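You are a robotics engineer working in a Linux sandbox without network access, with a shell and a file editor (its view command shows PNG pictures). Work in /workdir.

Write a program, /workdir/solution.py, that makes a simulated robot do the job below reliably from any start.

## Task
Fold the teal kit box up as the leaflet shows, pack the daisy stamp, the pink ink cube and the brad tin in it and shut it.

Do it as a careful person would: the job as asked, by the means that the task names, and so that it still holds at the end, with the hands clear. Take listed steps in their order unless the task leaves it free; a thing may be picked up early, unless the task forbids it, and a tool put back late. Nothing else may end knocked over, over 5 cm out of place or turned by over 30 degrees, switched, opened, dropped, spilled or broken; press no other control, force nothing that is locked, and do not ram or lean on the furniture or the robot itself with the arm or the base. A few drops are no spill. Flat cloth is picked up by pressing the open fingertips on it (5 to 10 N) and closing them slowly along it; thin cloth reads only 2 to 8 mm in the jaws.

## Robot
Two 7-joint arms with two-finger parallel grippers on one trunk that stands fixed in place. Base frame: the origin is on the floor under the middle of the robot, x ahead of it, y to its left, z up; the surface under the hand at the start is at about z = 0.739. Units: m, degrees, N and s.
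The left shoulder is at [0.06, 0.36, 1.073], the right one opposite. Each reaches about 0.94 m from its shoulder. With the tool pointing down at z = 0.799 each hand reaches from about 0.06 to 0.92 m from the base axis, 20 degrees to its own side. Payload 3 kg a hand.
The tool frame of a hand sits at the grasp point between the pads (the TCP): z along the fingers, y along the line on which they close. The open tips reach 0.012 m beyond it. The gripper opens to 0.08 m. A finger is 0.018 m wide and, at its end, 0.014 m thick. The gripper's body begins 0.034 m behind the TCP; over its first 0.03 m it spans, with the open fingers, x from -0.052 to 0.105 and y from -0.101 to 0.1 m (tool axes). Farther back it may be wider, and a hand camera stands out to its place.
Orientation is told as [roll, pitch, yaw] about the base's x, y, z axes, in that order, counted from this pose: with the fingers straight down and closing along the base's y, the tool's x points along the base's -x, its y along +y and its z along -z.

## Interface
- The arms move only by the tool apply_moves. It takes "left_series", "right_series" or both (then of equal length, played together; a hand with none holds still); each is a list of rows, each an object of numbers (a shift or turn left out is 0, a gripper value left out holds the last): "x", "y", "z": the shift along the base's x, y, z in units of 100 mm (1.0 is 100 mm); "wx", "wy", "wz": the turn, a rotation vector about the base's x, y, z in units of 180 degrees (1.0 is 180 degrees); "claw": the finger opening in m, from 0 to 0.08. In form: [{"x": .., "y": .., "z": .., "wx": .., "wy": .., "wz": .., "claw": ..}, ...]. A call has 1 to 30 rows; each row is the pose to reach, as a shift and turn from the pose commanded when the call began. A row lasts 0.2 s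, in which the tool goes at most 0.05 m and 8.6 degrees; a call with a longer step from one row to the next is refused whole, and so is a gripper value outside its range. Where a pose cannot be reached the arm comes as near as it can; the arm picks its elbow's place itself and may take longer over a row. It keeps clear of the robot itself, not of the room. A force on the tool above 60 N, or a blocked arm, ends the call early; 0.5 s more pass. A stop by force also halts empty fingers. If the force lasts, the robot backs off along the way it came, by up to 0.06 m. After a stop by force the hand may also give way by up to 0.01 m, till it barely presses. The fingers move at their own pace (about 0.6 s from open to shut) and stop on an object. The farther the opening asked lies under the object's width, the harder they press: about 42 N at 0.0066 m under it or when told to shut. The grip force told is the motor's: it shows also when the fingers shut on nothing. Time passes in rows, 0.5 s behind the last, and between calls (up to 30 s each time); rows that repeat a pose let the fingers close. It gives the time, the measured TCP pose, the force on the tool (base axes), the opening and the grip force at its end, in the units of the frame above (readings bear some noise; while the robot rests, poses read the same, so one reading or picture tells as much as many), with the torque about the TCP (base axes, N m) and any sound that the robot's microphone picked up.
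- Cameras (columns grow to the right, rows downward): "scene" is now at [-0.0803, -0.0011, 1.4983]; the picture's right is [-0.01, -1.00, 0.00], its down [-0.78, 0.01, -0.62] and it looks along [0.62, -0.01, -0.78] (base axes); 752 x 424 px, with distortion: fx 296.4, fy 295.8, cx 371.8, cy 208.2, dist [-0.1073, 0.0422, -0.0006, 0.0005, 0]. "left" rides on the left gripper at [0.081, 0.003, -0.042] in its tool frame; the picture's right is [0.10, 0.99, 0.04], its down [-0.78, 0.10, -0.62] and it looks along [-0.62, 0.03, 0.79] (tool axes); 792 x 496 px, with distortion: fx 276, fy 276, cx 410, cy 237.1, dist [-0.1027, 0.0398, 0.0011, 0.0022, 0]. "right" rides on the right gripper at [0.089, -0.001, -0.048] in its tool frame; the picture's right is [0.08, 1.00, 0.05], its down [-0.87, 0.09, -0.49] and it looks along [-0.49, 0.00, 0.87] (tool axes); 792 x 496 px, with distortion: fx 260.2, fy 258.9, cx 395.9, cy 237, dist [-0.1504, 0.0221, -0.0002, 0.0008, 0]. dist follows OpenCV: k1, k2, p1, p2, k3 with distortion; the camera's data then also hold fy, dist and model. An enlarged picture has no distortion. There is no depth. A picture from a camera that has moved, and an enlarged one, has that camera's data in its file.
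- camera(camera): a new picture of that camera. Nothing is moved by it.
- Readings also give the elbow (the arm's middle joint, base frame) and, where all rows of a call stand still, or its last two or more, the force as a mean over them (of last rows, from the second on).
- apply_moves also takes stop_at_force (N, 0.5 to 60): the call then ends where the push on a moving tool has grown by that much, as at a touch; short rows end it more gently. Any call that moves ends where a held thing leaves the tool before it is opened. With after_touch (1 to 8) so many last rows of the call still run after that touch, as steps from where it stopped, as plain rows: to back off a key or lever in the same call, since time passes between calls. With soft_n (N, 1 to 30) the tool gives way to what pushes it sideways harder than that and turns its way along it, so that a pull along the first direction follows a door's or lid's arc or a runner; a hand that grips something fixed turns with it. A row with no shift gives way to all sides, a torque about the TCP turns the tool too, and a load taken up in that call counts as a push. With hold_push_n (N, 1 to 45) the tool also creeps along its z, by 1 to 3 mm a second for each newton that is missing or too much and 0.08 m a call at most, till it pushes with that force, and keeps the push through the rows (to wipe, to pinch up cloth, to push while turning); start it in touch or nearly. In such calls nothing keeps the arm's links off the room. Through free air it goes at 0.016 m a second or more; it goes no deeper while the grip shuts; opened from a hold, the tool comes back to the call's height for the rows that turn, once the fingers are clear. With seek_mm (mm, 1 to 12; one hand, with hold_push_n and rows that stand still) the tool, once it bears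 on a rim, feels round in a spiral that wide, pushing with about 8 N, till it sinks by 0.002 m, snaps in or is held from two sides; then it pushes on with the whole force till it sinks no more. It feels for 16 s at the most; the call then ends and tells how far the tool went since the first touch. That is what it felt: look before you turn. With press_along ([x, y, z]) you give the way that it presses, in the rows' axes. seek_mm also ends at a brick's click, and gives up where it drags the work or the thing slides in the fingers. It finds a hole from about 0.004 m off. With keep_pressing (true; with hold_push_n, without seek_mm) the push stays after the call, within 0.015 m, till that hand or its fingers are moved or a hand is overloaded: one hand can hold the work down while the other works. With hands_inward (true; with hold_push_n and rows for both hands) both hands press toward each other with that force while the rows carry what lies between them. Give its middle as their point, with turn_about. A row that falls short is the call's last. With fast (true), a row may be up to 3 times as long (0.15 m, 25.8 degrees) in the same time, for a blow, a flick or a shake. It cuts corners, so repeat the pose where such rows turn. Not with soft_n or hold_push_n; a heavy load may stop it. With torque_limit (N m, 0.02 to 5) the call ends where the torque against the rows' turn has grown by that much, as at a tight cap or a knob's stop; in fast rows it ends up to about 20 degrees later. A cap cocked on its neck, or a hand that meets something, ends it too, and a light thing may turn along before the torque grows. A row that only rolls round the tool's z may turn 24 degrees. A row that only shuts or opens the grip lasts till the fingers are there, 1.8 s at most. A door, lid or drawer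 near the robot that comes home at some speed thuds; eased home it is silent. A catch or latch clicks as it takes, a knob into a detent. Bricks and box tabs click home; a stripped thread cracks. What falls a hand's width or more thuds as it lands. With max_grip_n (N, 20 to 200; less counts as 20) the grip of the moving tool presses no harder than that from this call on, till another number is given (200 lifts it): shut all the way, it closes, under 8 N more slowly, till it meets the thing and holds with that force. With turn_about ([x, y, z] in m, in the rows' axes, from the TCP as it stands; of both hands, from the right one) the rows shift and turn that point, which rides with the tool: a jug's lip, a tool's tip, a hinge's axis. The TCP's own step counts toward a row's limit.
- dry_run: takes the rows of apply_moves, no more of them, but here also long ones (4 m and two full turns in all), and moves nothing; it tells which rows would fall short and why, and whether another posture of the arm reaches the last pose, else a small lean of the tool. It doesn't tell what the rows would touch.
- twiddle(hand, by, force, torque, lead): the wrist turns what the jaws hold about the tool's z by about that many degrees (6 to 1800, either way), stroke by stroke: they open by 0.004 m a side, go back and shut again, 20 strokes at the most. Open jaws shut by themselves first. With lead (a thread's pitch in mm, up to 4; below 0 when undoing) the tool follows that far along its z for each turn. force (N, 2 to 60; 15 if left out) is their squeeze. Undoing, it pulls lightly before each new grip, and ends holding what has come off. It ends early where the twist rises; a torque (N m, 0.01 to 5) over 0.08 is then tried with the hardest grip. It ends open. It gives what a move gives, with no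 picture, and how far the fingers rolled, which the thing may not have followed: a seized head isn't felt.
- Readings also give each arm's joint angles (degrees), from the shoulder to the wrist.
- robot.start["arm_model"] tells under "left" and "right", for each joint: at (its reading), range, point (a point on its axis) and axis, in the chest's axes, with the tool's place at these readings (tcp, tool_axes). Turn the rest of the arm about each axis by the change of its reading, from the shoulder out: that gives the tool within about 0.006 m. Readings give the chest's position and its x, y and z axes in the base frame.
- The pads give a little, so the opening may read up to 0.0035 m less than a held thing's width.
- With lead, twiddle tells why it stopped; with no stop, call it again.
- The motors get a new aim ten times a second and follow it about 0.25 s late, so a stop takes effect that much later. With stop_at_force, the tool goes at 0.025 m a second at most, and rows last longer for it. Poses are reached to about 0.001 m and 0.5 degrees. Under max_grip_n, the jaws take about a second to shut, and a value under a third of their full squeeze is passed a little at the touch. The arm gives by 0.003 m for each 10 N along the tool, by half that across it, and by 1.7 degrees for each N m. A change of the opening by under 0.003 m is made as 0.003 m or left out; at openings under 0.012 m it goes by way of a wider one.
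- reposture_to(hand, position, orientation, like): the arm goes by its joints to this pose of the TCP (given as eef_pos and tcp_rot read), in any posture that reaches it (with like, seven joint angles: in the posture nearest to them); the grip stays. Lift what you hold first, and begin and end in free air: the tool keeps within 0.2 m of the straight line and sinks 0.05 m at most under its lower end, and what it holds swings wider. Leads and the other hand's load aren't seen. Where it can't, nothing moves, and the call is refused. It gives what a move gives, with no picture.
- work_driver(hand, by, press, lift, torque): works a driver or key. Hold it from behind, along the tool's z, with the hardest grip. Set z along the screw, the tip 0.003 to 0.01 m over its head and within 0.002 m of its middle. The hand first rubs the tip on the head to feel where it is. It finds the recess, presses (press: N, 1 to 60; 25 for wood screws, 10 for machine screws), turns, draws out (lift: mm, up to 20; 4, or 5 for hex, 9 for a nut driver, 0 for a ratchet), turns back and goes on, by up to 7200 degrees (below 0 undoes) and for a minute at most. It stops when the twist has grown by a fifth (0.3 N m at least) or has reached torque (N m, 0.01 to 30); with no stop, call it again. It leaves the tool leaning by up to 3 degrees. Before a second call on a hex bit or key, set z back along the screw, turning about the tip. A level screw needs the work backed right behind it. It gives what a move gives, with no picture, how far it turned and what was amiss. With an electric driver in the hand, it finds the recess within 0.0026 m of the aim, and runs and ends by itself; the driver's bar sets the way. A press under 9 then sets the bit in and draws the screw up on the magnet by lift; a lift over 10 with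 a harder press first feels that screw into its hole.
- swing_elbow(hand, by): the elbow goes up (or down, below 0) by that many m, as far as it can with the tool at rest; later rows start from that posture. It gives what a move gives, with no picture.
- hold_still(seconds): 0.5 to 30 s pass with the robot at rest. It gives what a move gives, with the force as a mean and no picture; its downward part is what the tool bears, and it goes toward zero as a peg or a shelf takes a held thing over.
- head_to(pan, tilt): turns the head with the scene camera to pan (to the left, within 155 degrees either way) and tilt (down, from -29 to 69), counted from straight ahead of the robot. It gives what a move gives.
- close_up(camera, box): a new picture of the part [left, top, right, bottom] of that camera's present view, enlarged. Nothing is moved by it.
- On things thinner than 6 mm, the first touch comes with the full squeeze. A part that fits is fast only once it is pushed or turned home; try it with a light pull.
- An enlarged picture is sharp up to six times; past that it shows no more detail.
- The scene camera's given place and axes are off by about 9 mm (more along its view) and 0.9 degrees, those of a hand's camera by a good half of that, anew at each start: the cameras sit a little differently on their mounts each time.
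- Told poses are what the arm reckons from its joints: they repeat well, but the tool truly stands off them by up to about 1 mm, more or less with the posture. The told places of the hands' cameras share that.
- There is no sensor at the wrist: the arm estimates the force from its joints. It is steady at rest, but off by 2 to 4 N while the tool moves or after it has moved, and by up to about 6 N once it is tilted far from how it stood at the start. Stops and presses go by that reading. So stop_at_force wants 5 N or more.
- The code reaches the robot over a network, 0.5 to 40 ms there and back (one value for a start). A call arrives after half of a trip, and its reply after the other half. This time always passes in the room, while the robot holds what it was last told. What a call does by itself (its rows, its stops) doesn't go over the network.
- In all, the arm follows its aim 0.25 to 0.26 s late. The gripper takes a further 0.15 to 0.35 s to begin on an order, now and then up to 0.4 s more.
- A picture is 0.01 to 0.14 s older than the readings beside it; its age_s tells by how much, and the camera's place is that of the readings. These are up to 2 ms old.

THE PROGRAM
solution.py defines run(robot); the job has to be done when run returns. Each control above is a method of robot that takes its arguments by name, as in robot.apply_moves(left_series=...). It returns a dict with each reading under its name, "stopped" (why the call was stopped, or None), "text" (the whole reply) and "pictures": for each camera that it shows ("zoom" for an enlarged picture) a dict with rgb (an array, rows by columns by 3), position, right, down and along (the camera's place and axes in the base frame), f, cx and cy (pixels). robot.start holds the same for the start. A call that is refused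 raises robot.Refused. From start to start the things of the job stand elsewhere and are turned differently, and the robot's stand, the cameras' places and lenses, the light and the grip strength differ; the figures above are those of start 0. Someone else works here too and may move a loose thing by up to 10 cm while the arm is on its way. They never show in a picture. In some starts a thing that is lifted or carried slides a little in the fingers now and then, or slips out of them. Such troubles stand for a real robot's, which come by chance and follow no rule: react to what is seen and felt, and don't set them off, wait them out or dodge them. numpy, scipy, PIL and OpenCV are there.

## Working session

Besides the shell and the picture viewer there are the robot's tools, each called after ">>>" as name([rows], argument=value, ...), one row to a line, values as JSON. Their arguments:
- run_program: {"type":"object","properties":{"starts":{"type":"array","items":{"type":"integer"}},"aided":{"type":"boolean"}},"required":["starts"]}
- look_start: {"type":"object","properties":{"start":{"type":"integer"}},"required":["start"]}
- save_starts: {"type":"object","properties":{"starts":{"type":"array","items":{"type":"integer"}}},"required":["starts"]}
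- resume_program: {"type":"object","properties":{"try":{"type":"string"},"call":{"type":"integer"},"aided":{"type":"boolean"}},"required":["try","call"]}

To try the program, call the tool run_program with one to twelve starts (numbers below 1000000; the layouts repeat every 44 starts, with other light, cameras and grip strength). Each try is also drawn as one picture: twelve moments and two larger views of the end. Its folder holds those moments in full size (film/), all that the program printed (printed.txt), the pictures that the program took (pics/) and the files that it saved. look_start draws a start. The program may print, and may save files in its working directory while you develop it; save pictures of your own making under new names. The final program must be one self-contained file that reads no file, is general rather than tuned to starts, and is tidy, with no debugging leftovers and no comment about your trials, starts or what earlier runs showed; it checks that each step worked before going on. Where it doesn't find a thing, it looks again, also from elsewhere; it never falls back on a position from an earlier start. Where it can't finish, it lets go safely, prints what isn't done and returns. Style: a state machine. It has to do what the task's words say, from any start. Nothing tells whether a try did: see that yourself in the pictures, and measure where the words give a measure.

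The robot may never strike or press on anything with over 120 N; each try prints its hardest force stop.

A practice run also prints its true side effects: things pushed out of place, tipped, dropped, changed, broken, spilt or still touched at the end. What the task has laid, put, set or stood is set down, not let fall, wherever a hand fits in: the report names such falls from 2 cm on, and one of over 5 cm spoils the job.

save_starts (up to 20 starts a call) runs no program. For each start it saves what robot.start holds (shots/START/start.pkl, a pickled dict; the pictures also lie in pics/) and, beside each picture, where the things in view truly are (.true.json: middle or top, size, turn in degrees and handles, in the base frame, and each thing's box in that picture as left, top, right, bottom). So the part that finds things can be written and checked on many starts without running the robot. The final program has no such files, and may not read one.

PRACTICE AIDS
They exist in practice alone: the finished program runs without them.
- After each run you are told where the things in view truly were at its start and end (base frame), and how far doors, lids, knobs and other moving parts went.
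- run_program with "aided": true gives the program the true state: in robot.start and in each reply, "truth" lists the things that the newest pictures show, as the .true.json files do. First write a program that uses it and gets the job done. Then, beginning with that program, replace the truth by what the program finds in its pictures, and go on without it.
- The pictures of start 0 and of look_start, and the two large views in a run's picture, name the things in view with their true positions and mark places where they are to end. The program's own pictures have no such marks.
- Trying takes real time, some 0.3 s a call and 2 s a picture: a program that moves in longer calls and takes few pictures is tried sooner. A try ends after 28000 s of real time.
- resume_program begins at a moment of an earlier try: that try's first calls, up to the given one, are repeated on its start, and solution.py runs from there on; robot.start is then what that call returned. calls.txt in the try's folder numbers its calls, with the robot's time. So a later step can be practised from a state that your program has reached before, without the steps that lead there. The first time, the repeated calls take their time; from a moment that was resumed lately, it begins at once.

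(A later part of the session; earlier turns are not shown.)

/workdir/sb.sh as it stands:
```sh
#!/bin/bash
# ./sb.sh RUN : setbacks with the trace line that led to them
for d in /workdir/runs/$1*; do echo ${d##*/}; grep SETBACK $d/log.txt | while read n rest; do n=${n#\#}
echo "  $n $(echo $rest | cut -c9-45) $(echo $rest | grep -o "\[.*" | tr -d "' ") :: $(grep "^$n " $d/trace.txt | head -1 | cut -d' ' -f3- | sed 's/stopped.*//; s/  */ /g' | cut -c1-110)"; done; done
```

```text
truly, parts that move: teal kit box back wall turns from 90 (shut) to 0 (open) degrees: -0 at the start, -2.2 to 90.5 on the way, 87.4 at the end; teal kit box lid turns from 90 (shut) to 0 (open) degrees: 0 at the start, -0.4 to 93.2 on the way, 93.2 at the end; teal kit box right back ear turns from 90 (shut) to 0 (open) degrees: 0 at the start, -8.6 to 145.6 on the way, 89.4 at the end; teal kit box left back ear turns from 90 (shut) to 0 (open) degrees: 0 at the start, -1.5 to 146.6 on the way, 89.4 at the end; teal kit box right lid wing turns from 90 (shut) to 0 (open) degrees: 0 at the start, 0 to 151 on the way, 89 at the end; teal kit box left lid wing turns from 90 (shut) to 0 (open) degrees: 0 at the start, 0 to 150.8 on the way, 88.9 at the end; teal kit box right side turns from 90 (shut) to 0 (open) degrees: 0 at the start, 0 to 138.7 on the way, 89.4 at the end; teal kit box left side turns from 90 (shut) to 0 (open) degrees: -0 at the start, -0 to 135.1 on the way, 89.4 at the end
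The box is folded, packed and shut.

start 146684: the program ran to its end; ended at 1066 s after 617 calls; force stops 0; side effects: none; picture: runs/072_start146684/film.png
truly, at the start (base frame, m): teal kit box middle [0.611, -0.184, 0.739], turned -89.0 degrees; daisy stamp middle [0.652, 0.063, 0.753], turned -42.0 degrees; teal kit box inside top [0.613, -0.184, 0.74], turned -89.0 degrees; pink ink cube middle [0.703, 0.126, 0.752], turned -145.0 degrees; brad tin middle [0.793, 0.167, 0.753], turned 104.0 degrees; teal kit box right side middle [0.613, -0.295, 0.739], turned to -0.0 degrees (shut 90.0, open 0.0); teal kit box right front ear middle [0.516, -0.297, 0.739], turned to -0.0 degrees (shut 90.0, open 0.0); teal kit box right back ear middle [0.709, -0.293, 0.739], turned to 0.0 degrees (shut 90.0, open 0.0); teal kit box front wall middle [0.515, -0.186, 0.739], turned to -0.0 degrees (shut 90.0, open 0.0); teal kit box wall top middle [0.487, -0.186, 0.739], turned to -0.0 degrees (shut 90.0, open 0.0); teal kit box inner wall middle [0.459, -0.187, 0.739], turned to -0.0 degrees (shut 90.0, open 0.0); teal kit box back wall middle [0.707, -0.182, 0.739], turned to -0.0 degrees (shut 90.0, open 0.0); teal kit box right lid wing middle [0.803, -0.281, 0.739], turned to 0.0 degrees (shut 90.0, open 0.0); teal kit box left side middle [0.609, -0.073, 0.739], turned to -0.0 degrees (shut 90.0, open 0.0); teal kit box left front ear middle [0.512, -0.075, 0.739], turned to -0.0 degrees (shut 90.0, open 0.0); teal kit box lid middle [0.798, -0.181, 0.739], turned to 0.0 degrees (shut 90.0, open 0.0)
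truly, at the end (base frame, m): teal kit box middle [0.566, -0.076, 0.739], turned -180.0 degrees; daisy stamp middle [0.618, -0.076, 0.75], turned -90.0 degrees; teal kit box inside top [0.566, -0.078, 0.74], turned -180.0 degrees; pink ink cube middle [0.566, -0.078, 0.75], turned -90.0 degrees; brad tin middle [0.793, 0.167, 0.753], turned 104.0 degrees; teal kit box lid flap middle [0.567, -0.292, 0.868], turned to 56.2 degrees (shut 90.0, open 0.0); teal kit box right lid wing middle [0.484, -0.232, 0.825], turned to 88.4 degrees (shut 90.0, open 0.0); teal kit box lid middle [0.567, -0.24, 0.808], turned to -0.6 degrees (shut 90.0, open 0.0); teal kit box left lid wing middle [0.649, -0.231, 0.825], turned to 90.2 degrees (shut 90.0, open 0.0); teal kit box back wall middle [0.566, -0.167, 0.754], turned to 37.5 degrees (shut 90.0, open 0.0); teal kit box right back ear middle [0.507, -0.147, 0.763], turned to 85.7 degrees (shut 90.0, open 0.0); teal kit box left back ear middle [0.626, -0.146, 0.763], turned to 86.1 degrees (shut 90.0, open 0.0)
truly, parts that move: teal kit box right side turns from 90 (shut) to 0 (open) degrees: -0 at the start, -0 to 137.2 on the way, 89.2 at the end; teal kit box right front ear turns from 90 (shut) to 0 (open) degrees: -0 at the start, -5.5 to 144.1 on the way, 89.6 at the end; teal kit box right back ear turns from 90 (shut) to 0 (open) degrees: 0 at the start, -5.5 to 145.7 on the way, 85.7 at the end; teal kit box front wall turns from 90 (shut) to 0 (open) degrees: -0 at the start, -1.2 to 90.6 on the way, 89.4 at the end; teal kit box wall top turns from 90 (shut) to 0 (open) degrees: -0 at the start, -0 to 97.6 on the way, 87.4 at the end; teal kit box inner wall turns from 90 (shut) to 0 (open) degrees: -0 at the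 start, -1.5 to 107.5 on the way, 91.8 at the end; teal kit box back wall turns from 90 (shut) to 0 (open) degrees: -0 at the start, -0.8 to 85.7 on the way, 37.5 at the end; teal kit box right lid wing turns from 90 (shut) to 0 (open) degrees: 0 at the start, 0 to 149.2 on the way, 88.4 at the end
Setback in the state act: the pink ink cube slipped out of the fingers
Setback in the state act: the fingers met something on their way to the pink ink cube
Setback in the state act: the fingers met something on their way to the pink ink cube
Setback in the state act: the fingers met something on their way to the pink ink cube
Setback in the state act: the pink ink cube is not under the hand
Setback in the state act: the fingers met something on their way to the pink ink cube
Not done: pack the pink ink cube, pack the brad tin, shut the lid.

start 796392: the program ran to its end; ended at 1093 s after 591 calls; force stops 0; side effects: none; picture: runs/072_start796392/film.png
truly, at the start (base frame, m): teal kit box middle [0.596, -0.191, 0.741], turned -175.0 degrees; daisy stamp middle [0.639, 0.058, 0.755], turned -83.0 degrees; teal kit box inside top [0.596, -0.193, 0.743], turned -175.0 degrees; pink ink cube middle [0.674, 0.14, 0.755], turned -16.0 degrees; brad tin middle [0.73, 0.176, 0.755], turned -36.0 degrees; teal kit box back wall middle [0.605, -0.287, 0.741], turned to -0.0 degrees (shut 90.0, open 0.0); teal kit box left back ear middle [0.716, -0.276, 0.741], turned to 0.0 degrees (shut 90.0, open 0.0); teal kit box left side middle [0.707, -0.181, 0.741], turned to -0.0 degrees (shut 90.0, open 0.0); teal kit box lid middle [0.614, -0.378, 0.741], turned to 0.0 degrees (shut 90.0, open 0.0); teal kit box left lid wing middle [0.714, -0.371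, 0.741], turned to 0.0 degrees (shut 90.0, open 0.0); teal kit box right back ear middle [0.495, -0.297, 0.741], turned to 0.0 degrees (shut 90.0, open 0.0); teal kit box right side middle [0.486, -0.202, 0.741], turned to 0.0 degrees (shut 90.0, open 0.0); teal kit box front wall middle [0.587, -0.095, 0.741], turned to -0.0 degrees (shut 90.0, open 0.0); teal kit box right lid wing middle [0.514, -0.39, 0.741], turned to 0.0 degrees (shut 90.0, open 0.0); teal kit box left front ear middle [0.698, -0.084, 0.741], turned to -0.0 degrees (shut 90.0, open 0.0); teal kit box wall top middle [0.585, -0.068, 0.741], turned to -0.0 degrees (shut 90.0, open 0.0)
truly, at the end (base frame, m): teal kit box middle [0.552, -0.088, 0.741], turned -179.0 degrees; teal kit box back wall middle [0.552, -0.161, 0.766], turned to 87.4 degrees (shut 90.0, open 0.0); teal kit box lid middle [0.552, -0.095, 0.79], turned to 92.9 degrees (shut 90.0, open 0.0); teal kit box right lid wing middle [0.469, -0.093, 0.771], turned to 88.3 degrees (shut 90.0, open 0.0); teal kit box right side middle [0.465, -0.089, 0.766], turned to 89.3 degrees (shut 90.0, open 0.0)
truly, parts that move: teal kit box back wall turns from 90 (shut) to 0 (open) degrees: -0 at the start, -2.1 to 90.5 on the way, 87.4 at the end; teal kit box left back ear turns from 90 (shut) to 0 (open) degrees: 0 at the start, -2.4 to 146.4 on the way, 89.4 at the end; teal kit box left side turns from 90 (shut) to 0 (open) degrees: -0 at the start, -0.6 to 135.6 on the way, 89.3 at the end; teal kit box lid turns from 90 (shut) to 0 (open) degrees: 0 at the start, -0.9 to 92.9 on the way, 92.9 at the end; teal kit box left lid wing turns from 90 (shut) to 0 (open) degrees: 0 at the start, 0 to 149.4 on the way, 87.9 at the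 end; teal kit box right back ear turns from 90 (shut) to 0 (open) degrees: 0 at the start, -5.4 to 150.4 on the way, 89.4 at the end; teal kit box right side turns from 90 (shut) to 0 (open) degrees: 0 at the start, 0 to 137.1 on the way, 89.3 at the end; teal kit box front wall turns from 90 (shut) to 0 (open) degrees: -0 at the start, -1.1 to 90.6 on the way, 89.4 at the end
The box is folded, packed and shut.

start 828134: the program ran to its end; ended at 1006 s after 562 calls; force stops 0; side effects: none; picture: runs/072_start828134/film.png
truly, at the start (base frame, m): teal kit box middle [0.599, -0.232, 0.741], turned -157.0 degrees; daisy stamp middle [0.556, 0.095, 0.755], turned 85.0 degrees; teal kit box inside top [0.6, -0.233, 0.743], turned -157.0 degrees; pink ink cube middle [0.606, 0.124, 0.755], turned -67.0 degrees; brad tin middle [0.658, 0.226, 0.754], turned 117.0 degrees; kit goods board middle [0.601, 0.146, 0.742], turned 134.0 degrees; teal kit box right back ear middle [0.534, -0.363, 0.741], turned to 0.0 degrees (shut 90.0, open 0.0); teal kit box right side middle [0.496, -0.275, 0.741], turned to 0.0 degrees (shut 90.0, open 0.0); teal kit box back wall middle [0.636, -0.32, 0.741], turned to -0.0 degrees (shut 90.0, open 0.0); teal kit box right lid wing middle [0.58, -0.446, 0.741], turned to 0.0 degrees (shut 90.0, open 0.0); teal kit box inner wall middle [0.541, -0.092, 0.741], turned to -0.0 degrees (shut 90.0, open 0.0); teal kit box lid middle [0.671, -0.404, 0.741], turned to 0.0 degrees (shut 90.0, open 0.0); teal kit box right front ear middle [0.459, -0.185, 0.741], turned to -0.0 degrees (shut 90.0, open 0.0); teal kit box wall top middle [0.551, -0.117, 0.741], turned to -0.0 degrees (shut 90.0, open 0.0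); teal kit box front wall middle [0.562, -0.143, 0.741], turned to -0.0 degrees (shut 90.0, open 0.0); teal kit box left back ear middle [0.738, -0.277, 0.741], turned to 0.0 degrees (shut 90.0, open 0.0)
truly, at the end (base frame, m): teal kit box middle [0.537, -0.092, 0.741], turned -180.0 degrees; teal kit box back wall middle [0.537, -0.164, 0.766], turned to 87.4 degrees (shut 90.0, open 0.0); teal kit box lid middle [0.537, -0.099, 0.789], turned to 93.2 degrees (shut 90.0, open 0.0); kit goods board middle [0.601, 0.146, 0.742], turned 134.0 degrees; teal kit box right lid wing middle [0.455, -0.096, 0.771], turned to 89.0 degrees (shut 90.0, open 0.0); teal kit box right side middle [0.45, -0.092, 0.766], turned to 89.3 degrees (shut 90.0, open 0.0)
truly, parts that move: teal kit box right back ear turns from 90 (shut) to 0 (open) degrees: 0 at the start, -6.1 to 146.7 on the way, 89.4 at the end; teal kit box right side turns from 90 (shut) to 0 (open) degrees: 0 at the start, 0 to 137.5 on the way, 89.3 at the end; teal kit box back wall turns from 90 (shut) to 0 (open) degrees: -0 at the start, -1.5 to 90.5 on the way, 87.4 at the end; teal kit box right lid wing turns from 90 (shut) to 0 (open) degrees: 0 at the start, 0 to 151 on the way, 89 at the end; teal kit box inner wall turns from 90 (shut) to 0 (open) degrees: -0 at the start, -0 to 106.8 on the way, 88 at the end; teal kit box lid turns from 90 (shut) to 0 (open) degrees: 0 at the start, -1 to 93.2 on the way, 93.2 at the end; teal kit box right front ear turns from 90 (shut) to 0 (open) degrees: -0 at the start, -6.1 to 145.7 on the way, 89.6 at the end; teal kit box wall top turns from 90 (shut) to 0 (open) degrees: -0 at the start, -0 to 98.1 on the way, 91.2 at the end
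The box is folded, packed and shut.

start 368319: the program ran to its end; ended at 1027 s after 560 calls; force stops 0; side effects: none; picture: runs/072_start368319/film.png
truly, at the start (base frame, m): teal kit box middle [0.417, -0.126, 0.747], turned -176.0 degrees; daisy stamp middle [0.508, 0.198, 0.761], turned 34.0 degrees; teal kit box inside top [0.417, -0.127, 0.749], turned -176.0 degrees; pink ink cube middle [0.564, 0.146, 0.761], turned 177.0 degrees; brad tin middle [0.608, 0.09, 0.761], turned -152.0 degrees; teal kit box left back ear middle [0.534, -0.213, 0.747], turned to 0.0 degrees (shut 90.0, open 0.0); teal kit box left side middle [0.527, -0.118, 0.747], turned to -0.0 degrees (shut 90.0, open 0.0); teal kit box left front ear middle [0.52, -0.02, 0.747], turned to -0.0 degrees (shut 90.0, open 0.0); teal kit box left lid wing middle [0.531, -0.308, 0.747], turned to 0.0 degrees (shut 90.0, open 0.0); kit goods board middle [0.558, 0.152, 0.749], turned 56.0 degrees; teal kit box back wall middle [0.424, -0.222, 0.747], turned to -0.0 degrees (shut 90.0, open 0.0); kit box leaflet middle [0.912, -0.065, 0.878], turned -74.0 degrees; teal kit box lid middle [0.43, -0.312, 0.747], turned to 0.0 degrees (shut 90.0, open 0.0); teal kit box front wall middle [0.41, -0.03, 0.747], turned to -0.0 degrees (shut 90.0, open 0.0); teal kit box wall top middle [0.407, -0.002, 0.747], turned to -0.0 degrees (shut 90.0, open 0.0); teal kit box inner wall middle [0.405, 0.025, 0.747], turned to -0.0 degrees (shut 90.0, open 0.0)
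truly, at the end (base frame, m): teal kit box middle [0.477, -0.091, 0.747], turned -180.0 degrees; teal kit box back wall middle [0.477, -0.163, 0.772], turned to 87.4 degrees (shut 90.0, open 0.0); kit goods board middle [0.558, 0.152, 0.749], turned 56.0 degrees; teal kit box lid middle [0.477, -0.098, 0.795], turned to 93.1 degrees (shut 90.0, open 0.0); teal kit box left lid wing middle [0.559, -0.095, 0.777], turned to 88.5 degrees (shut 90.0, open 0.0); teal kit box right lid wing middle [0.394, -0.095, 0.777], turned to 88.3 degrees (shut 90.0, open 0.0); teal kit box left side middle [0.563, -0.09, 0.772], turned to 89.4 degrees (shut 90.0, open 0.0); teal kit box right side middle [0.39, -0.091, 0.772], turned to 89.4 degrees (shut 90.0, open 0.0)
truly, parts that move: teal kit box left back ear turns from 90 (shut) to 0 (open) degrees: 0 at the start, -3.8 to 146.9 on the way, 89.4 at the end; teal kit box left side turns from 90 (shut) to 0 (open) degrees: -0 at the start, -0 to 136.3 on the way, 89.4 at the end; teal kit box left front ear turns from 90 (shut) to 0 (open) degrees: -0 at the start, -3.8 to 145 on the way, 89.6 at the end; teal kit box left lid wing turns from 90 (shut) to 0 (open) degrees: 0 at the start, 0 to 150.6 on the way, 88.5 at the end; teal kit box back wall turns from 90 (shut) to 0 (open) degrees: -0 at the start, -1.5 to 90.5 on the way, 87.4 at the end; teal kit box lid turns from 90 (shut) to 0 (open) degrees: 0 at the start, -0.7 to 93.1 on the way, 93.1 at the end; teal kit box front wall turns from 90 (shut) to 0 (open) degrees: -0 at the start, -0 to 90.6 on the way, 89.4 at the end; teal kit box wall top turns from 90 (shut) to 0 (open) degrees: -0 at the start, -0 to 98 on the way, 92 at the end
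The box is folded, packed and shut.

start 284909: the program ran to its end; ended at 1169 s after 640 calls; force stops 1, the hardest at 60 N; side effects: none; picture: runs/072_start284909/film.png
truly, at the start (base frame, m): teal kit box middle [0.539, -0.224, 0.734], turned 132.0 degrees; daisy stamp middle [0.525, 0.204, 0.748], turned 70.0 degrees; teal kit box inside top [0.538, -0.225, 0.735], turned 132.0 degrees; pink ink cube middle [0.559, 0.135, 0.749], turned 106.0 degrees; brad tin middle [0.55, 0.072, 0.748], turned -51.0 degrees; teal kit box back wall middle [0.467, -0.288, 0.734], turned to -0.0 degrees (shut 90.0, open 0.0); teal kit box right side middle [0.465, -0.141, 0.734], turned to 0.0 degrees (shut 90.0, open 0.0); teal kit box right back ear middle [0.394, -0.205, 0.734], turned to 0.0 degrees (shut 90.0, open 0.0); teal kit box front wall middle [0.611, -0.16, 0.734], turned to -0.0 degrees (shut 90.0, open 0.0); teal kit box left side middle [0.613, -0.307, 0.734], turned to -0.0 degrees (shut 90.0, open 0.0); teal kit box left back ear middle [0.542, -0.37, 0.734], turned to 0.0 degrees (shut 90.0, open 0.0); teal kit box right front ear middle [0.538, -0.076, 0.734], turned to -0.0 degrees (shut 90.0, open 0.0); teal kit box wall top middle [0.632, -0.141, 0.734], turned to -0.0 degrees (shut 90.0, open 0.0); kit goods board middle [0.545, 0.131, 0.735], turned 4.0 degrees; teal kit box lid middle [0.4, -0.349, 0.734], turned to 0.0 degrees (shut 90.0, open 0.0); teal kit box right lid wing middle [0.33, -0.276, 0.734], turned to 0.0 degrees (shut 90.0, open 0.0)
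truly, at the end (base frame, m): teal kit box middle [0.475, -0.103, 0.734], turned -180.0 degrees; teal kit box back wall middle [0.475, -0.176, 0.759], turned to 87.4 degrees (shut 90.0, open 0.0); teal kit box lid middle [0.475, -0.11, 0.783], turned to 92.9 degrees (shut 90.0, open 0.0); kit goods board middle [0.545, 0.131, 0.735], turned 4.0 degrees; teal kit box left lid wing middle [0.558, -0.107, 0.764], turned to 88.3 degrees (shut 90.0, open 0.0); teal kit box right lid wing middle [0.393, -0.107, 0.764], turned to 89.4 degrees (shut 90.0, open 0.0); teal kit box left side middle [0.562, -0.103, 0.759], turned to 89.3 degrees (shut 90.0, open 0.0); teal kit box right side middle [0.389, -0.103, 0.759], turned to 89.3 degrees (shut 90.0, open 0.0)
truly, parts that move: teal kit box back wall turns from 90 (shut) to 0 (open) degrees: -0 at the start, -1.8 to 90.5 on the way, 87.4 at the end; teal kit box right side turns from 90 (shut) to 0 (open) degrees: 0 at the start, 0 to 137.5 on the way, 89.3 at the end; teal kit box right back ear turns from 90 (shut) to 0 (open) degrees: 0 at the start, -6.1 to 145 on the way, 89.4 at the end; teal kit box front wall turns from 90 (shut) to 0 (open) degrees: -0 at the start, -1.2 to 90.6 on the way, 89.4 at the end; teal kit box left side turns from 90 (shut) to 0 (open) degrees: -0 at the start, -0 to 135.9 on the way, 89.3 at the end; teal kit box left back ear turns from 90 (shut) to 0 (open) degrees: 0 at the start, -2.9 to 146.4 on the way, 89.4 at the end; teal kit box right front ear turns from 90 (shut) to 0 (open) degrees: -0 at the start, -6.1 to 147.3 on the way, 89.6 at the end; teal kit box wall top turns from 90 (shut) to 0 (open) degrees: -0 at the start, -0 to 98.2 on the way, 87.4 at the end
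Setback in the state act: stopped in row 2 (left hand): the force on the tool passed its limit at 60 N (the readings are from after the stop); the commanded pose is now the measured one
The box is folded, packed and shut.

start 227645: the program ran to its end; ended at 1195 s after 659 calls; force stops 1, the hardest at 60 N; side effects: none; picture: runs/072_start227645/film.png
truly, at the start (base frame, m): teal kit box middle [0.53, -0.273, 0.736], turned 128.0 degrees; daisy stamp middle [0.5, 0.05, 0.751], turned 2.0 degrees; teal kit box inside top [0.528, -0.274, 0.738], turned 128.0 degrees; pink ink cube middle [0.602, 0.011, 0.75], turned 9.0 degrees; brad tin middle [0.659, 0.021, 0.75], turned -147.0 degrees; kit goods board middle [0.588, 0.023, 0.738], turned 83.0 degrees; teal kit box left back ear middle [0.522, -0.419, 0.736], turned to 0.0 degrees (shut 90.0, open 0.0); teal kit box back wall middle [0.453, -0.332, 0.736], turned to -0.0 degrees (shut 90.0, open 0.0); teal kit box left lid wing middle [0.44, -0.469, 0.736], turned to 0.0 degrees (shut 90.0, open 0.0); teal kit box lid middle [0.381, -0.387, 0.736], turned to 0.0 degrees (shut 90.0, open 0.0); teal kit box left side middle [0.598, -0.361, 0.736], turned to -0.0 degrees (shut 90.0, open 0.0); teal kit box lid flap middle [0.313, -0.44, 0.736], turned to 0.0 degrees (shut 90.0, open 0.0); teal kit box right back ear middle [0.386, -0.243, 0.736], turned to 0.0 degrees (shut 90.0, open 0.0); teal kit box right lid wing middle [0.318, -0.309, 0.736], turned to 0.0 degrees (shut 90.0, open 0.0); teal kit box right front ear middle [0.539, -0.126, 0.736], turned to -0.0 degrees (shut 90.0, open 0.0); teal kit box right side middle [0.462, -0.185, 0.736], turned to 0.0 degrees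 (shut 90.0, open 0.0)
truly, at the end (base frame, m): teal kit box middle [0.478, -0.15, 0.736], turned -180.0 degrees; teal kit box back wall middle [0.478, -0.223, 0.761], turned to 87.4 degrees (shut 90.0, open 0.0); teal kit box lid middle [0.478, -0.157, 0.784], turned to 93.4 degrees (shut 90.0, open 0.0); teal kit box left lid wing middle [0.56, -0.154, 0.766], turned to 89.3 degrees (shut 90.0, open 0.0); teal kit box right lid wing middle [0.395, -0.155, 0.766], turned to 87.9 degrees (shut 90.0, open 0.0); teal kit box left side middle [0.564, -0.15, 0.761], turned to 89.4 degrees (shut 90.0, open 0.0); teal kit box right side middle [0.391, -0.151, 0.761], turned to 89.4 degrees (shut 90.0, open 0.0); teal kit box wall top middle [0.477, -0.082, 0.785], turned to 91.8 degrees (shut 90.0, open 0.0); teal kit box lid flap middle [0.477, -0.09, 0.763], turned to 86.3 degrees (shut 90.0, open 0.0); teal kit box inner wall middle [0.477, -0.086, 0.761], turned to 87.4 degrees (shut 90.0, open 0.0); teal kit box front wall middle [0.477, -0.078, 0.761], turned to 89.4 degrees (shut 90.0, open 0.0)
truly, parts that move: teal kit box left back ear turns from 90 (shut) to 0 (open) degrees: 0 at the start, -3.7 to 144.5 on the way, 89.4 at the end; teal kit box back wall turns from 90 (shut) to 0 (open) degrees: -0 at the start, -0.6 to 90.5 on the way, 87.4 at the end; teal kit box left lid wing turns from 90 (shut) to 0 (open) degrees: 0 at the start, 0 to 152 on the way, 89.3 at the end; teal kit box lid turns from 90 (shut) to 0 (open) degrees: 0 at the start, 0 to 93.4 on the way, 93.4 at the end; teal kit box left side turns from 90 (shut) to 0 (open) degrees: -0 at the start, -0 to 136.3 on the way, 89.4 at the end; teal kit box lid flap turns from 90 (shut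) to 0 (open) degrees: 0 at the start, 0 to 103.6 on the way, 86.3 at the end; teal kit box right back ear turns from 90 (shut) to 0 (open) degrees: 0 at the start, -3.7 to 146.6 on the way, 89.4 at the end; teal kit box right lid wing turns from 90 (shut) to 0 (open) degrees: 0 at the start, 0 to 148.7 on the way, 87.9 at the end
Setback in the state act: stopped in row 3 (right hand): the force on the tool passed its limit at 60 N (the readings are from after the stop); the commanded pose is now the measured one
The box is folded, packed and shut.
```

```bash
cd /workdir && ./sb.sh 072 | cut -c1-230
```

```text
072_start146684
  503 the pink ink cube slipped out of the  [pack:1563,set_down:1547] ::  L(-0.4,0.3,34.0)F(1,-1,1)g0 | 
  524 the fingers met something on their wa [pack:1561,pick:1534] ::  L(-52.5,5.3,34.5)F(1,-1,1)g54 | 
  545 the fingers met something on their wa [pack:1561,pick:1534] ::  L(-51.9,5.7,34.6)F(1,2,1)g54 | 
  566 the fingers met something on their wa [pack:1561,pick:1534] ::  L(-52.3,5.1,34.5)F(1,-1,-0)g54 | 
  584 the pink ink cube is not under the ha [pack:1561,pick:1529,check_below:1523] :: 
  605 the fingers met something on their wa [pack:1561,pick:1534] ::  L(-52.8,-4.0,34.4)F(0,1,2)g54 | box(1,-1,0) 
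072_start181259
  384 stopped in row 18 (right hand): the f [raise_back:1400,tilt_tray:1391,go:1759] ::  R(-0.1,-67.9,30.8)F(1,-0,2)g9 | RBE=86 LBE=86 IW=106 BW=37 box(1,1,0) 
  400 the box seems to have been moved ['ra [raise_back:1396,pinch:1149,glance:1725] :: 
  415 the box seems to have been moved ['ra [raise_back:1396,pinch:1149,glance:1725] :: 
072_start227645
  128 stopped in row 3 (right hand): the fo [raise_side:1290,crease:1278,go:1759] ::  L(-147.1,0.5,12.7)F(-1,1,-1)g0 | box(5,0,1) 
072_start284909
  161 stopped in row 2 (left hand): the for [raise_side:1290,crease:1278,go:1759] ::  R(148.4,-0.1,13.2)F(2,1,-0)g0 | box(-1,0,0) 
072_start368319
072_start413225
072_start719565
  150 stopped in row 7 (right hand): the fo [raise_side:1290,crease:1271,feel_table:1015] ::  R(158.3,-0.7,12.1)F(1,-2,-1)g10 | 
072_start745206
072_start785817
072_start796392
072_start828134
072_start964370
  350 the tabs did not click into their slo [lock_front:1388] ::  L(-50.3,-49.3,37.5)F(-1,1,2)g60 | 
```

```bash
cd /workdir && wc -l src/*.py && cat src/i_pack.py
```

```text
  104 src/a_base.py
   90 src/b_card.py
  257 src/c_arms.py
  234 src/d_vision.py
  153 src/e_room.py
   61 src/f_goods.py
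  272 src/g_bench.py
  277 src/h_job.py
  122 src/i_pack.py
   72 src/j_run.py
 1642 total
# ---------------------------------------------------------------------------------------------- packing

Grasp = namedtuple("Grasp", "hand pose width outline")
TRAY = oblong(173, 137)
GRIP_HEIGHT, CARRY_LIFT, HOVER_LIFT, PLAY = 20.5, 57.0, 70.0, 14.0
LEAST_REACH = 315.0


class Job(Folder):
    """Adds the packing to the folds. The left hand packs all that does not lie too near its own shoulder."""

    def off_tray(self, points):
        return outside_by(flat(points), TRAY @ rz(self.box["yaw"]).T + box_frame(self.box)[0])

    def ground(self, place):
        """The point of the table, the board or the tray's floor under the place."""
        rise = BOARD_HEIGHT * (outside_by(flat(place), self.table.board) < 0) + 3 * (self.off_tray(place) < 0)
        return np.append(place[:2], self.box["z"] + rise)

    def look_for(self, name):
        """Looks down on the board, and from there on toward the box, until the good shows; notes all it sees."""
        board, box = self.ground(self.table.board.mean(0)), box_frame(self.box)[0]
        self.goods.pop(name, None)
        self.rise("left")
        for share, camera in ((0, 90), (0.4, 20), (0.9, 90), (-0.3, 45), (0, 135), (1.3, 45)):
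            spot = board + share * (box - board)
            self.arms.take_posture("left", self.roomy("left", *put(spot + 260 * UP, tool(camera, -27), (81, 0, -42))))
            self.arms.grip("left", 80)
            view = self.view("left")
            seen = {each: find_good(view, each, spot, 230) for each in GOODS if each not in self.packed}
            self.goods.update({each: found for each, found in seen.items() if found.score > 0.2})
            if name in self.goods:
                return
        raise Setback(f"the {name} is not in sight")

    def room(self, name, grasp, pose):
        """The room round the open fingers and the good between them if the grasp stood at the pose."""
        def pads(thick):
            pad = around(oblong(18, thick), 4) + [0, (grasp.width + PLAY + thick) / 2, 0]
            return np.r_[pad, -pad, around(grasp.outline, 5)] @ pose[1].T + pose[0]

        others = [outside_by(flat(pads(FINGER)), found.corners) for each, found in self.goods.items() if each != name]
        return np.concatenate([np.abs(self.off_tray(pads(26))) - 3, *others]).min()

    def slot(self, name, grasp):
        """The pose that sets the good down in the tray, with room round it and near its own slot."""
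        axes = tool(self.box["yaw"] + 180 * (grasp.pose[1][0, 0] > 0))
        spots = sorted(itertools.product(range(-60, 61, 4), range(-16, 17, 8)),
                       key=lambda spot: np.hypot(spot[0] - GOODS[name].slot, spot[1]))
        poses = [(self.world((np.append(spot, 3 + GRIP_HEIGHT), axes))[0], axes) for spot in spots]
        return max(poses, key=lambda pose: min(round(self.room(name, grasp, pose)), 4))

    def grasp(self, hand, name, camera):
        found, axes = self.goods[name], tool(camera)
        outline = (found.corners - found.place) @ axes
        return Grasp(hand, (self.ground(found.place) + GRIP_HEIGHT * UP, axes), np.ptp(outline[:, 1]), outline)

    def choose_grasp(self, hand, name):
        def merit(grasp):
            body = np.array([(0, 105, 0), (0, -105, 0), (110, 0, 0)]) @ grasp.pose[1].T + grasp.pose[0]
            room = min(self.room(name, grasp._replace(outline=grasp.outline / 9), grasp.pose),
                       inside_by(flat(body), [self.table.leaflet]).min())
            home = box_frame(self.box)[0], tool(self.box["yaw"] + 180 * (grasp.pose[1][0, 0] > 0))
            ease = self.arms.best_posture(hand, [shifted(pose, HOVER_LIFT * UP) for pose in (grasp.pose, home)])[0]
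            return 3 * min(room, 8) + min(ease, 10) + ease / 10 + grasp.width / 4

        turns = range(0, 360, 90 if GOODS[name].turns > 1 else 20)
        return max((self.grasp(hand, name, self.goods[name].yaw + angle) for angle in turns), key=merit)

    def check_below(self, hand, name, place):
        """Finds the good exactly from where the hand hovers over it."""
        self.arms.wait(0.5)
        self.goods[name] = find_good(self.view(hand), name, self.ground(place), 14)
        if self.goods[name].score < 0.2:
            raise Setback(f"the {name} is not under the hand")

    def pick(self, hand, name):
        grasp = self.choose_grasp(hand, name)
        hover, home = (self.local(shifted(pose, HOVER_LIFT * UP)) for pose in (grasp.pose, self.slot(name, grasp)))
        self.approach(hand, hover, 80, [home])
        self.check_below(hand, name, grasp.pose[0])
        camera = bearing(grasp.pose[1][:, 0])
        grasp = self.grasp(hand, name, camera + wrap(4 * (self.goods[name].yaw - camera)) / 4 * (GOODS[name].turns > 1))
        self.arms.move({hand: shifted(grasp.pose, 22 * UP)}, {hand: grasp.width + PLAY}, step=15)
        if self.arms.lower(hand, grasp.pose) > 4:
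            raise Setback(f"the fingers met something on their way to the {name}")
        self.arms.grip(hand, 0)
        if not -14 < self.arms.gap(hand) - grasp.width < 2:
            raise Setback(f"the fingers did not close squarely on the {name}")
        return grasp

    def set_down(self, name, grasp, pose):
        """Carries the good over the pose and lowers it until it stands. Tells whether it stood where it should."""
        hand = grasp.hand
        self.arms.move({hand: [shifted(end, (self.box["z"] + 3 + GRIP_HEIGHT + CARRY_LIFT - end[0][2]) * UP)
                               for end in (self.arms.pose(hand), pose)]}, step=30)
        above = self.arms.gap(hand) > 15 and self.arms.lower(hand, shifted(pose, -3 * UP))
        if self.arms.gap(hand) < 15:
            raise Setback(f"the {name} slipped out of the fingers")
        if above > 13:
            return False
        self.arms.grip(hand, grasp.width + PLAY - 3)
        self.arms.move({hand: shifted(pose, HOVER_LIFT * UP)}, step=15)
        return True

    def pack(self, name):
        self.park("right")
        self.look_for(name)
        hand = "left"
        if abs(flat(self.goods[name].place - self.arms.shoulder[hand])) < LEAST_REACH:
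            self.park(hand)
            hand = "right"
        grasp = self.pick(hand, name)
        slot = self.slot(name, grasp)
        if not self.set_down(name, grasp, slot):
            self.set_down(name, grasp, grasp.pose)
            raise Setback(f"something is in the way of the {name}")
        self.arms.grip(hand, 80)
        self.check_below(hand, name, slot[0])
        self.packed.add(name)
```

```bash
cd /workdir && cat src/f_goods.py && cat src/j_run.py
```

```text
# ---------------------------------------------------------------------------------------------- seeing the goods

Good = namedtuple("Good", "slot shapes turns hue bright dull contrast")
Found = namedtuple("Found", "score place yaw corners")
GOOD_HEIGHT = 19.5


def oblong(long, wide):
    return np.array(mirrored([(long / 2, -wide / 2), (long / 2, wide / 2)])) @ np.eye(2, 3)


def disc(across):
    return np.array([across / 2 * heading(angle) for angle in range(0, 360, 10)])


# Each good has its slot in the tray and an outline. Its hue is stronger in one ring round its middle than in another.
GOODS = {
    "daisy stamp": Good(-53, [oblong(50 * k, 38 * k) for k in (0.95, 1, 1.05)], 180, (1, 1, -2), (0, 4), (7, 11), 0.5),
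    "pink ink cube": Good(-1, [oblong(k, k) for k in range(32, 41, 2)], 90, (1, -2, 1), (10, 19), (30, 34), 0.3),
    "brad tin": Good(52, [disc(k) for k in range(40, 51, 2)], 1, (0, 1, 1), (12, 18), (22, 30), 0.25),
}


def ring_mean(image, radii):
    far = np.hypot(*np.mgrid[-radii[1]:radii[1] + 1, -radii[1]:radii[1] + 1])
    ring = (far >= radii[0]) & (far <= radii[1])
    return cv2.filter2D(image, -1, ring / ring.sum())


def outline_match(edges, corners, foot):
    """How well the edges follow the outline of a top face, and that of the foot where it shows, at each pixel."""
    points = around(corners, 1)
    normals = edge_normals(points)
    shows = normals @ foot > 4
    points, normals = np.r_[points, points[shows] + foot], np.r_[normals, normals[shows]]
    half = int(np.abs(points[:, :2]).max()) + 1
    kernel = np.zeros((2 * half + 1, 2 * half + 1), np.complex64)
    np.add.at(kernel, tuple(np.round(points[:, 1::-1]).astype(int).T + half), flat(normals) ** 2)
    return (cv2.filter2D(edges.real, -1, kernel.real) + cv2.filter2D(edges.imag, -1, kernel.imag)) / len(points)


def find_good(view, name, near, reach):
    """The likeliest place of a good within reach of a point on the surface under it, with its largest outline."""
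    good, span = GOODS[name], np.arange(-reach - 50, reach + 51)
    grid = np.dstack(np.meshgrid(span, span, 0)) + near
    pixels = view.project(grid + GOOD_HEIGHT * UP)
    logs = np.log(cv2.GaussianBlur(sample(view.rgb, pixels), (0, 0), 0.7) + 12)
    edges = ((np.gradient(logs, axis=1) + 1j * np.gradient(logs, axis=0)) ** 2).sum(-1).astype(np.complex64)
    edges *= view.shows(pixels, 3) / (cv2.dilate(np.abs(edges), np.ones((5, 5), np.uint8)) + 0.002)
    hue = logs @ good.hue
    colour = ((ring_mean(hue, good.bright) - ring_mean(hue, good.dull)) / good.contrast).clip(0, 1)
    colour *= view.shows(pixels, 15) & (length(grid - near) <= reach)
    foot = (view.eye - near) * [1, 1, 0] * GOOD_HEIGHT / (view.eye - near)[2]
    found = []
    for shape, yaw in itertools.product(good.shapes, range(0, good.turns, 3)):
        scores = outline_match(edges, shape @ rz(yaw).T, foot) * colour
        place = grid.reshape(-1, 3)[scores.argmax()]
        found.append(Found(scores.max(), place, yaw, place + good.shapes[-1] @ rz(yaw).T))
    return max(found, key=lambda each: each.score)


# ---------------------------------------------------------------------------------------------- the state machine

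Step = namedtuple("Step", "action creases reached")
MOST_TRIES, MOST_SETBACKS = 6, 25
NO_WAY_BACK = ("turn the left ears in", "raise the back wall", "pack the daisy stamp")


def steps_of(job):
    """The steps in the leaflet's order: what is done, which creases are then measured, and when to go on."""
    def folding(action, least, *creases, also=()):
        return Step(action, creases + also, lambda: min(job.box[name] for name in creases) > least)

    def lifted():
        return job.box["front"] > 25 or on_inner_wall(job.box["front"], job.box["top"], 50)[2] > 9

    def upright():
        return not job.box["tipped"] and abs(wrap(job.box["yaw"] - PACK_SITE.yaws[1])) < 25

    def shut():
        return job.box["back"] > 82 and job.box["back"] + job.box["lid"] > 174 and job.box["flap"] > 60

    return {
        "find the box": Step(job.look_round, (), lambda: job.table is not None),
        **{f"raise the {hand} side": folding(partial(job.raise_side, hand), 74, f"{hand} side") for hand in SIDE},
        **{f"turn the {hand} ears in": folding(partial(job.turn_ears, hand), 79, f"{hand} front ear",
                                               f"{hand} back ear", also=(f"{hand} side",)) for hand in SIDE},
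        "lift the front edge": Step(job.lift_front, ("front", "top"), lifted),
        "lock the front wall": Step(job.lock_front, ("front", "top", *BACK_EARS),
                                    lambda: job.locked and job.box["front"] > 75),
        "raise the back wall": Step(job.raise_back, REAR,
                                    lambda: job.box["back"] > 25 and (job.box["tipped"] or job.box["flap"] > 30)),
        **{f"fold the {hand} wing": folding(partial(job.fold_wing, hand), 84, f"{hand} wing", also=REAR)
           for hand in SIDE},
        "fold the flap": folding(job.fold_flap, 30, "flap", also=REAR),
        "set the tray upright": Step(job.set_upright, REAR, upright),
        **{f"pack the {name}": Step(partial(job.pack, name), (), lambda name=name: name in job.packed)
           for name in GOODS},
        "shut the lid": Step(job.shut, (*REAR, "flap"), shut),
    }


def run(robot):
    """Goes round the states act, check and choose; a setback leads by way of let go back to check."""
    job, tries, setbacks = Job(robot), Counter(), 0
    steps = steps_of(job)
    undone, state = list(steps), "act"
    while state != "end":
        try:
            if state == "act":
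                tries[undone[0]] += 1
                if undone[0] in NO_WAY_BACK:
                    steps = dict(itertools.dropwhile(lambda step: step[0] != undone[0], steps.items()))
                steps[undone[0]].action()
                state = "check"
            elif state == "let go":
                job.let_go()
                state = "check" if job.table else "choose"
            elif state == "check":
                job.survey(*steps[undone[0]].creases)
                state = "choose"
            elif state == "choose":
                undone = [name for name, step in steps.items() if not step.reached()]
                state = "act" if undone and tries[undone[0]] < MOST_TRIES else "stand back"
            else:
                job.let_go()
                job.park(*SIDE)
                state = "end"
        except (Setback, ValueError, cv2.error) as setback:
            print(f"Setback in the state {state}: {setback}")
            setbacks += 1
            state = "end" if state == "stand back" else "let go" if setbacks < MOST_SETBACKS else "stand back"
    print(f"Not done: {', '.join(undone)}." if undone else "The box is folded, packed and shut.")
```

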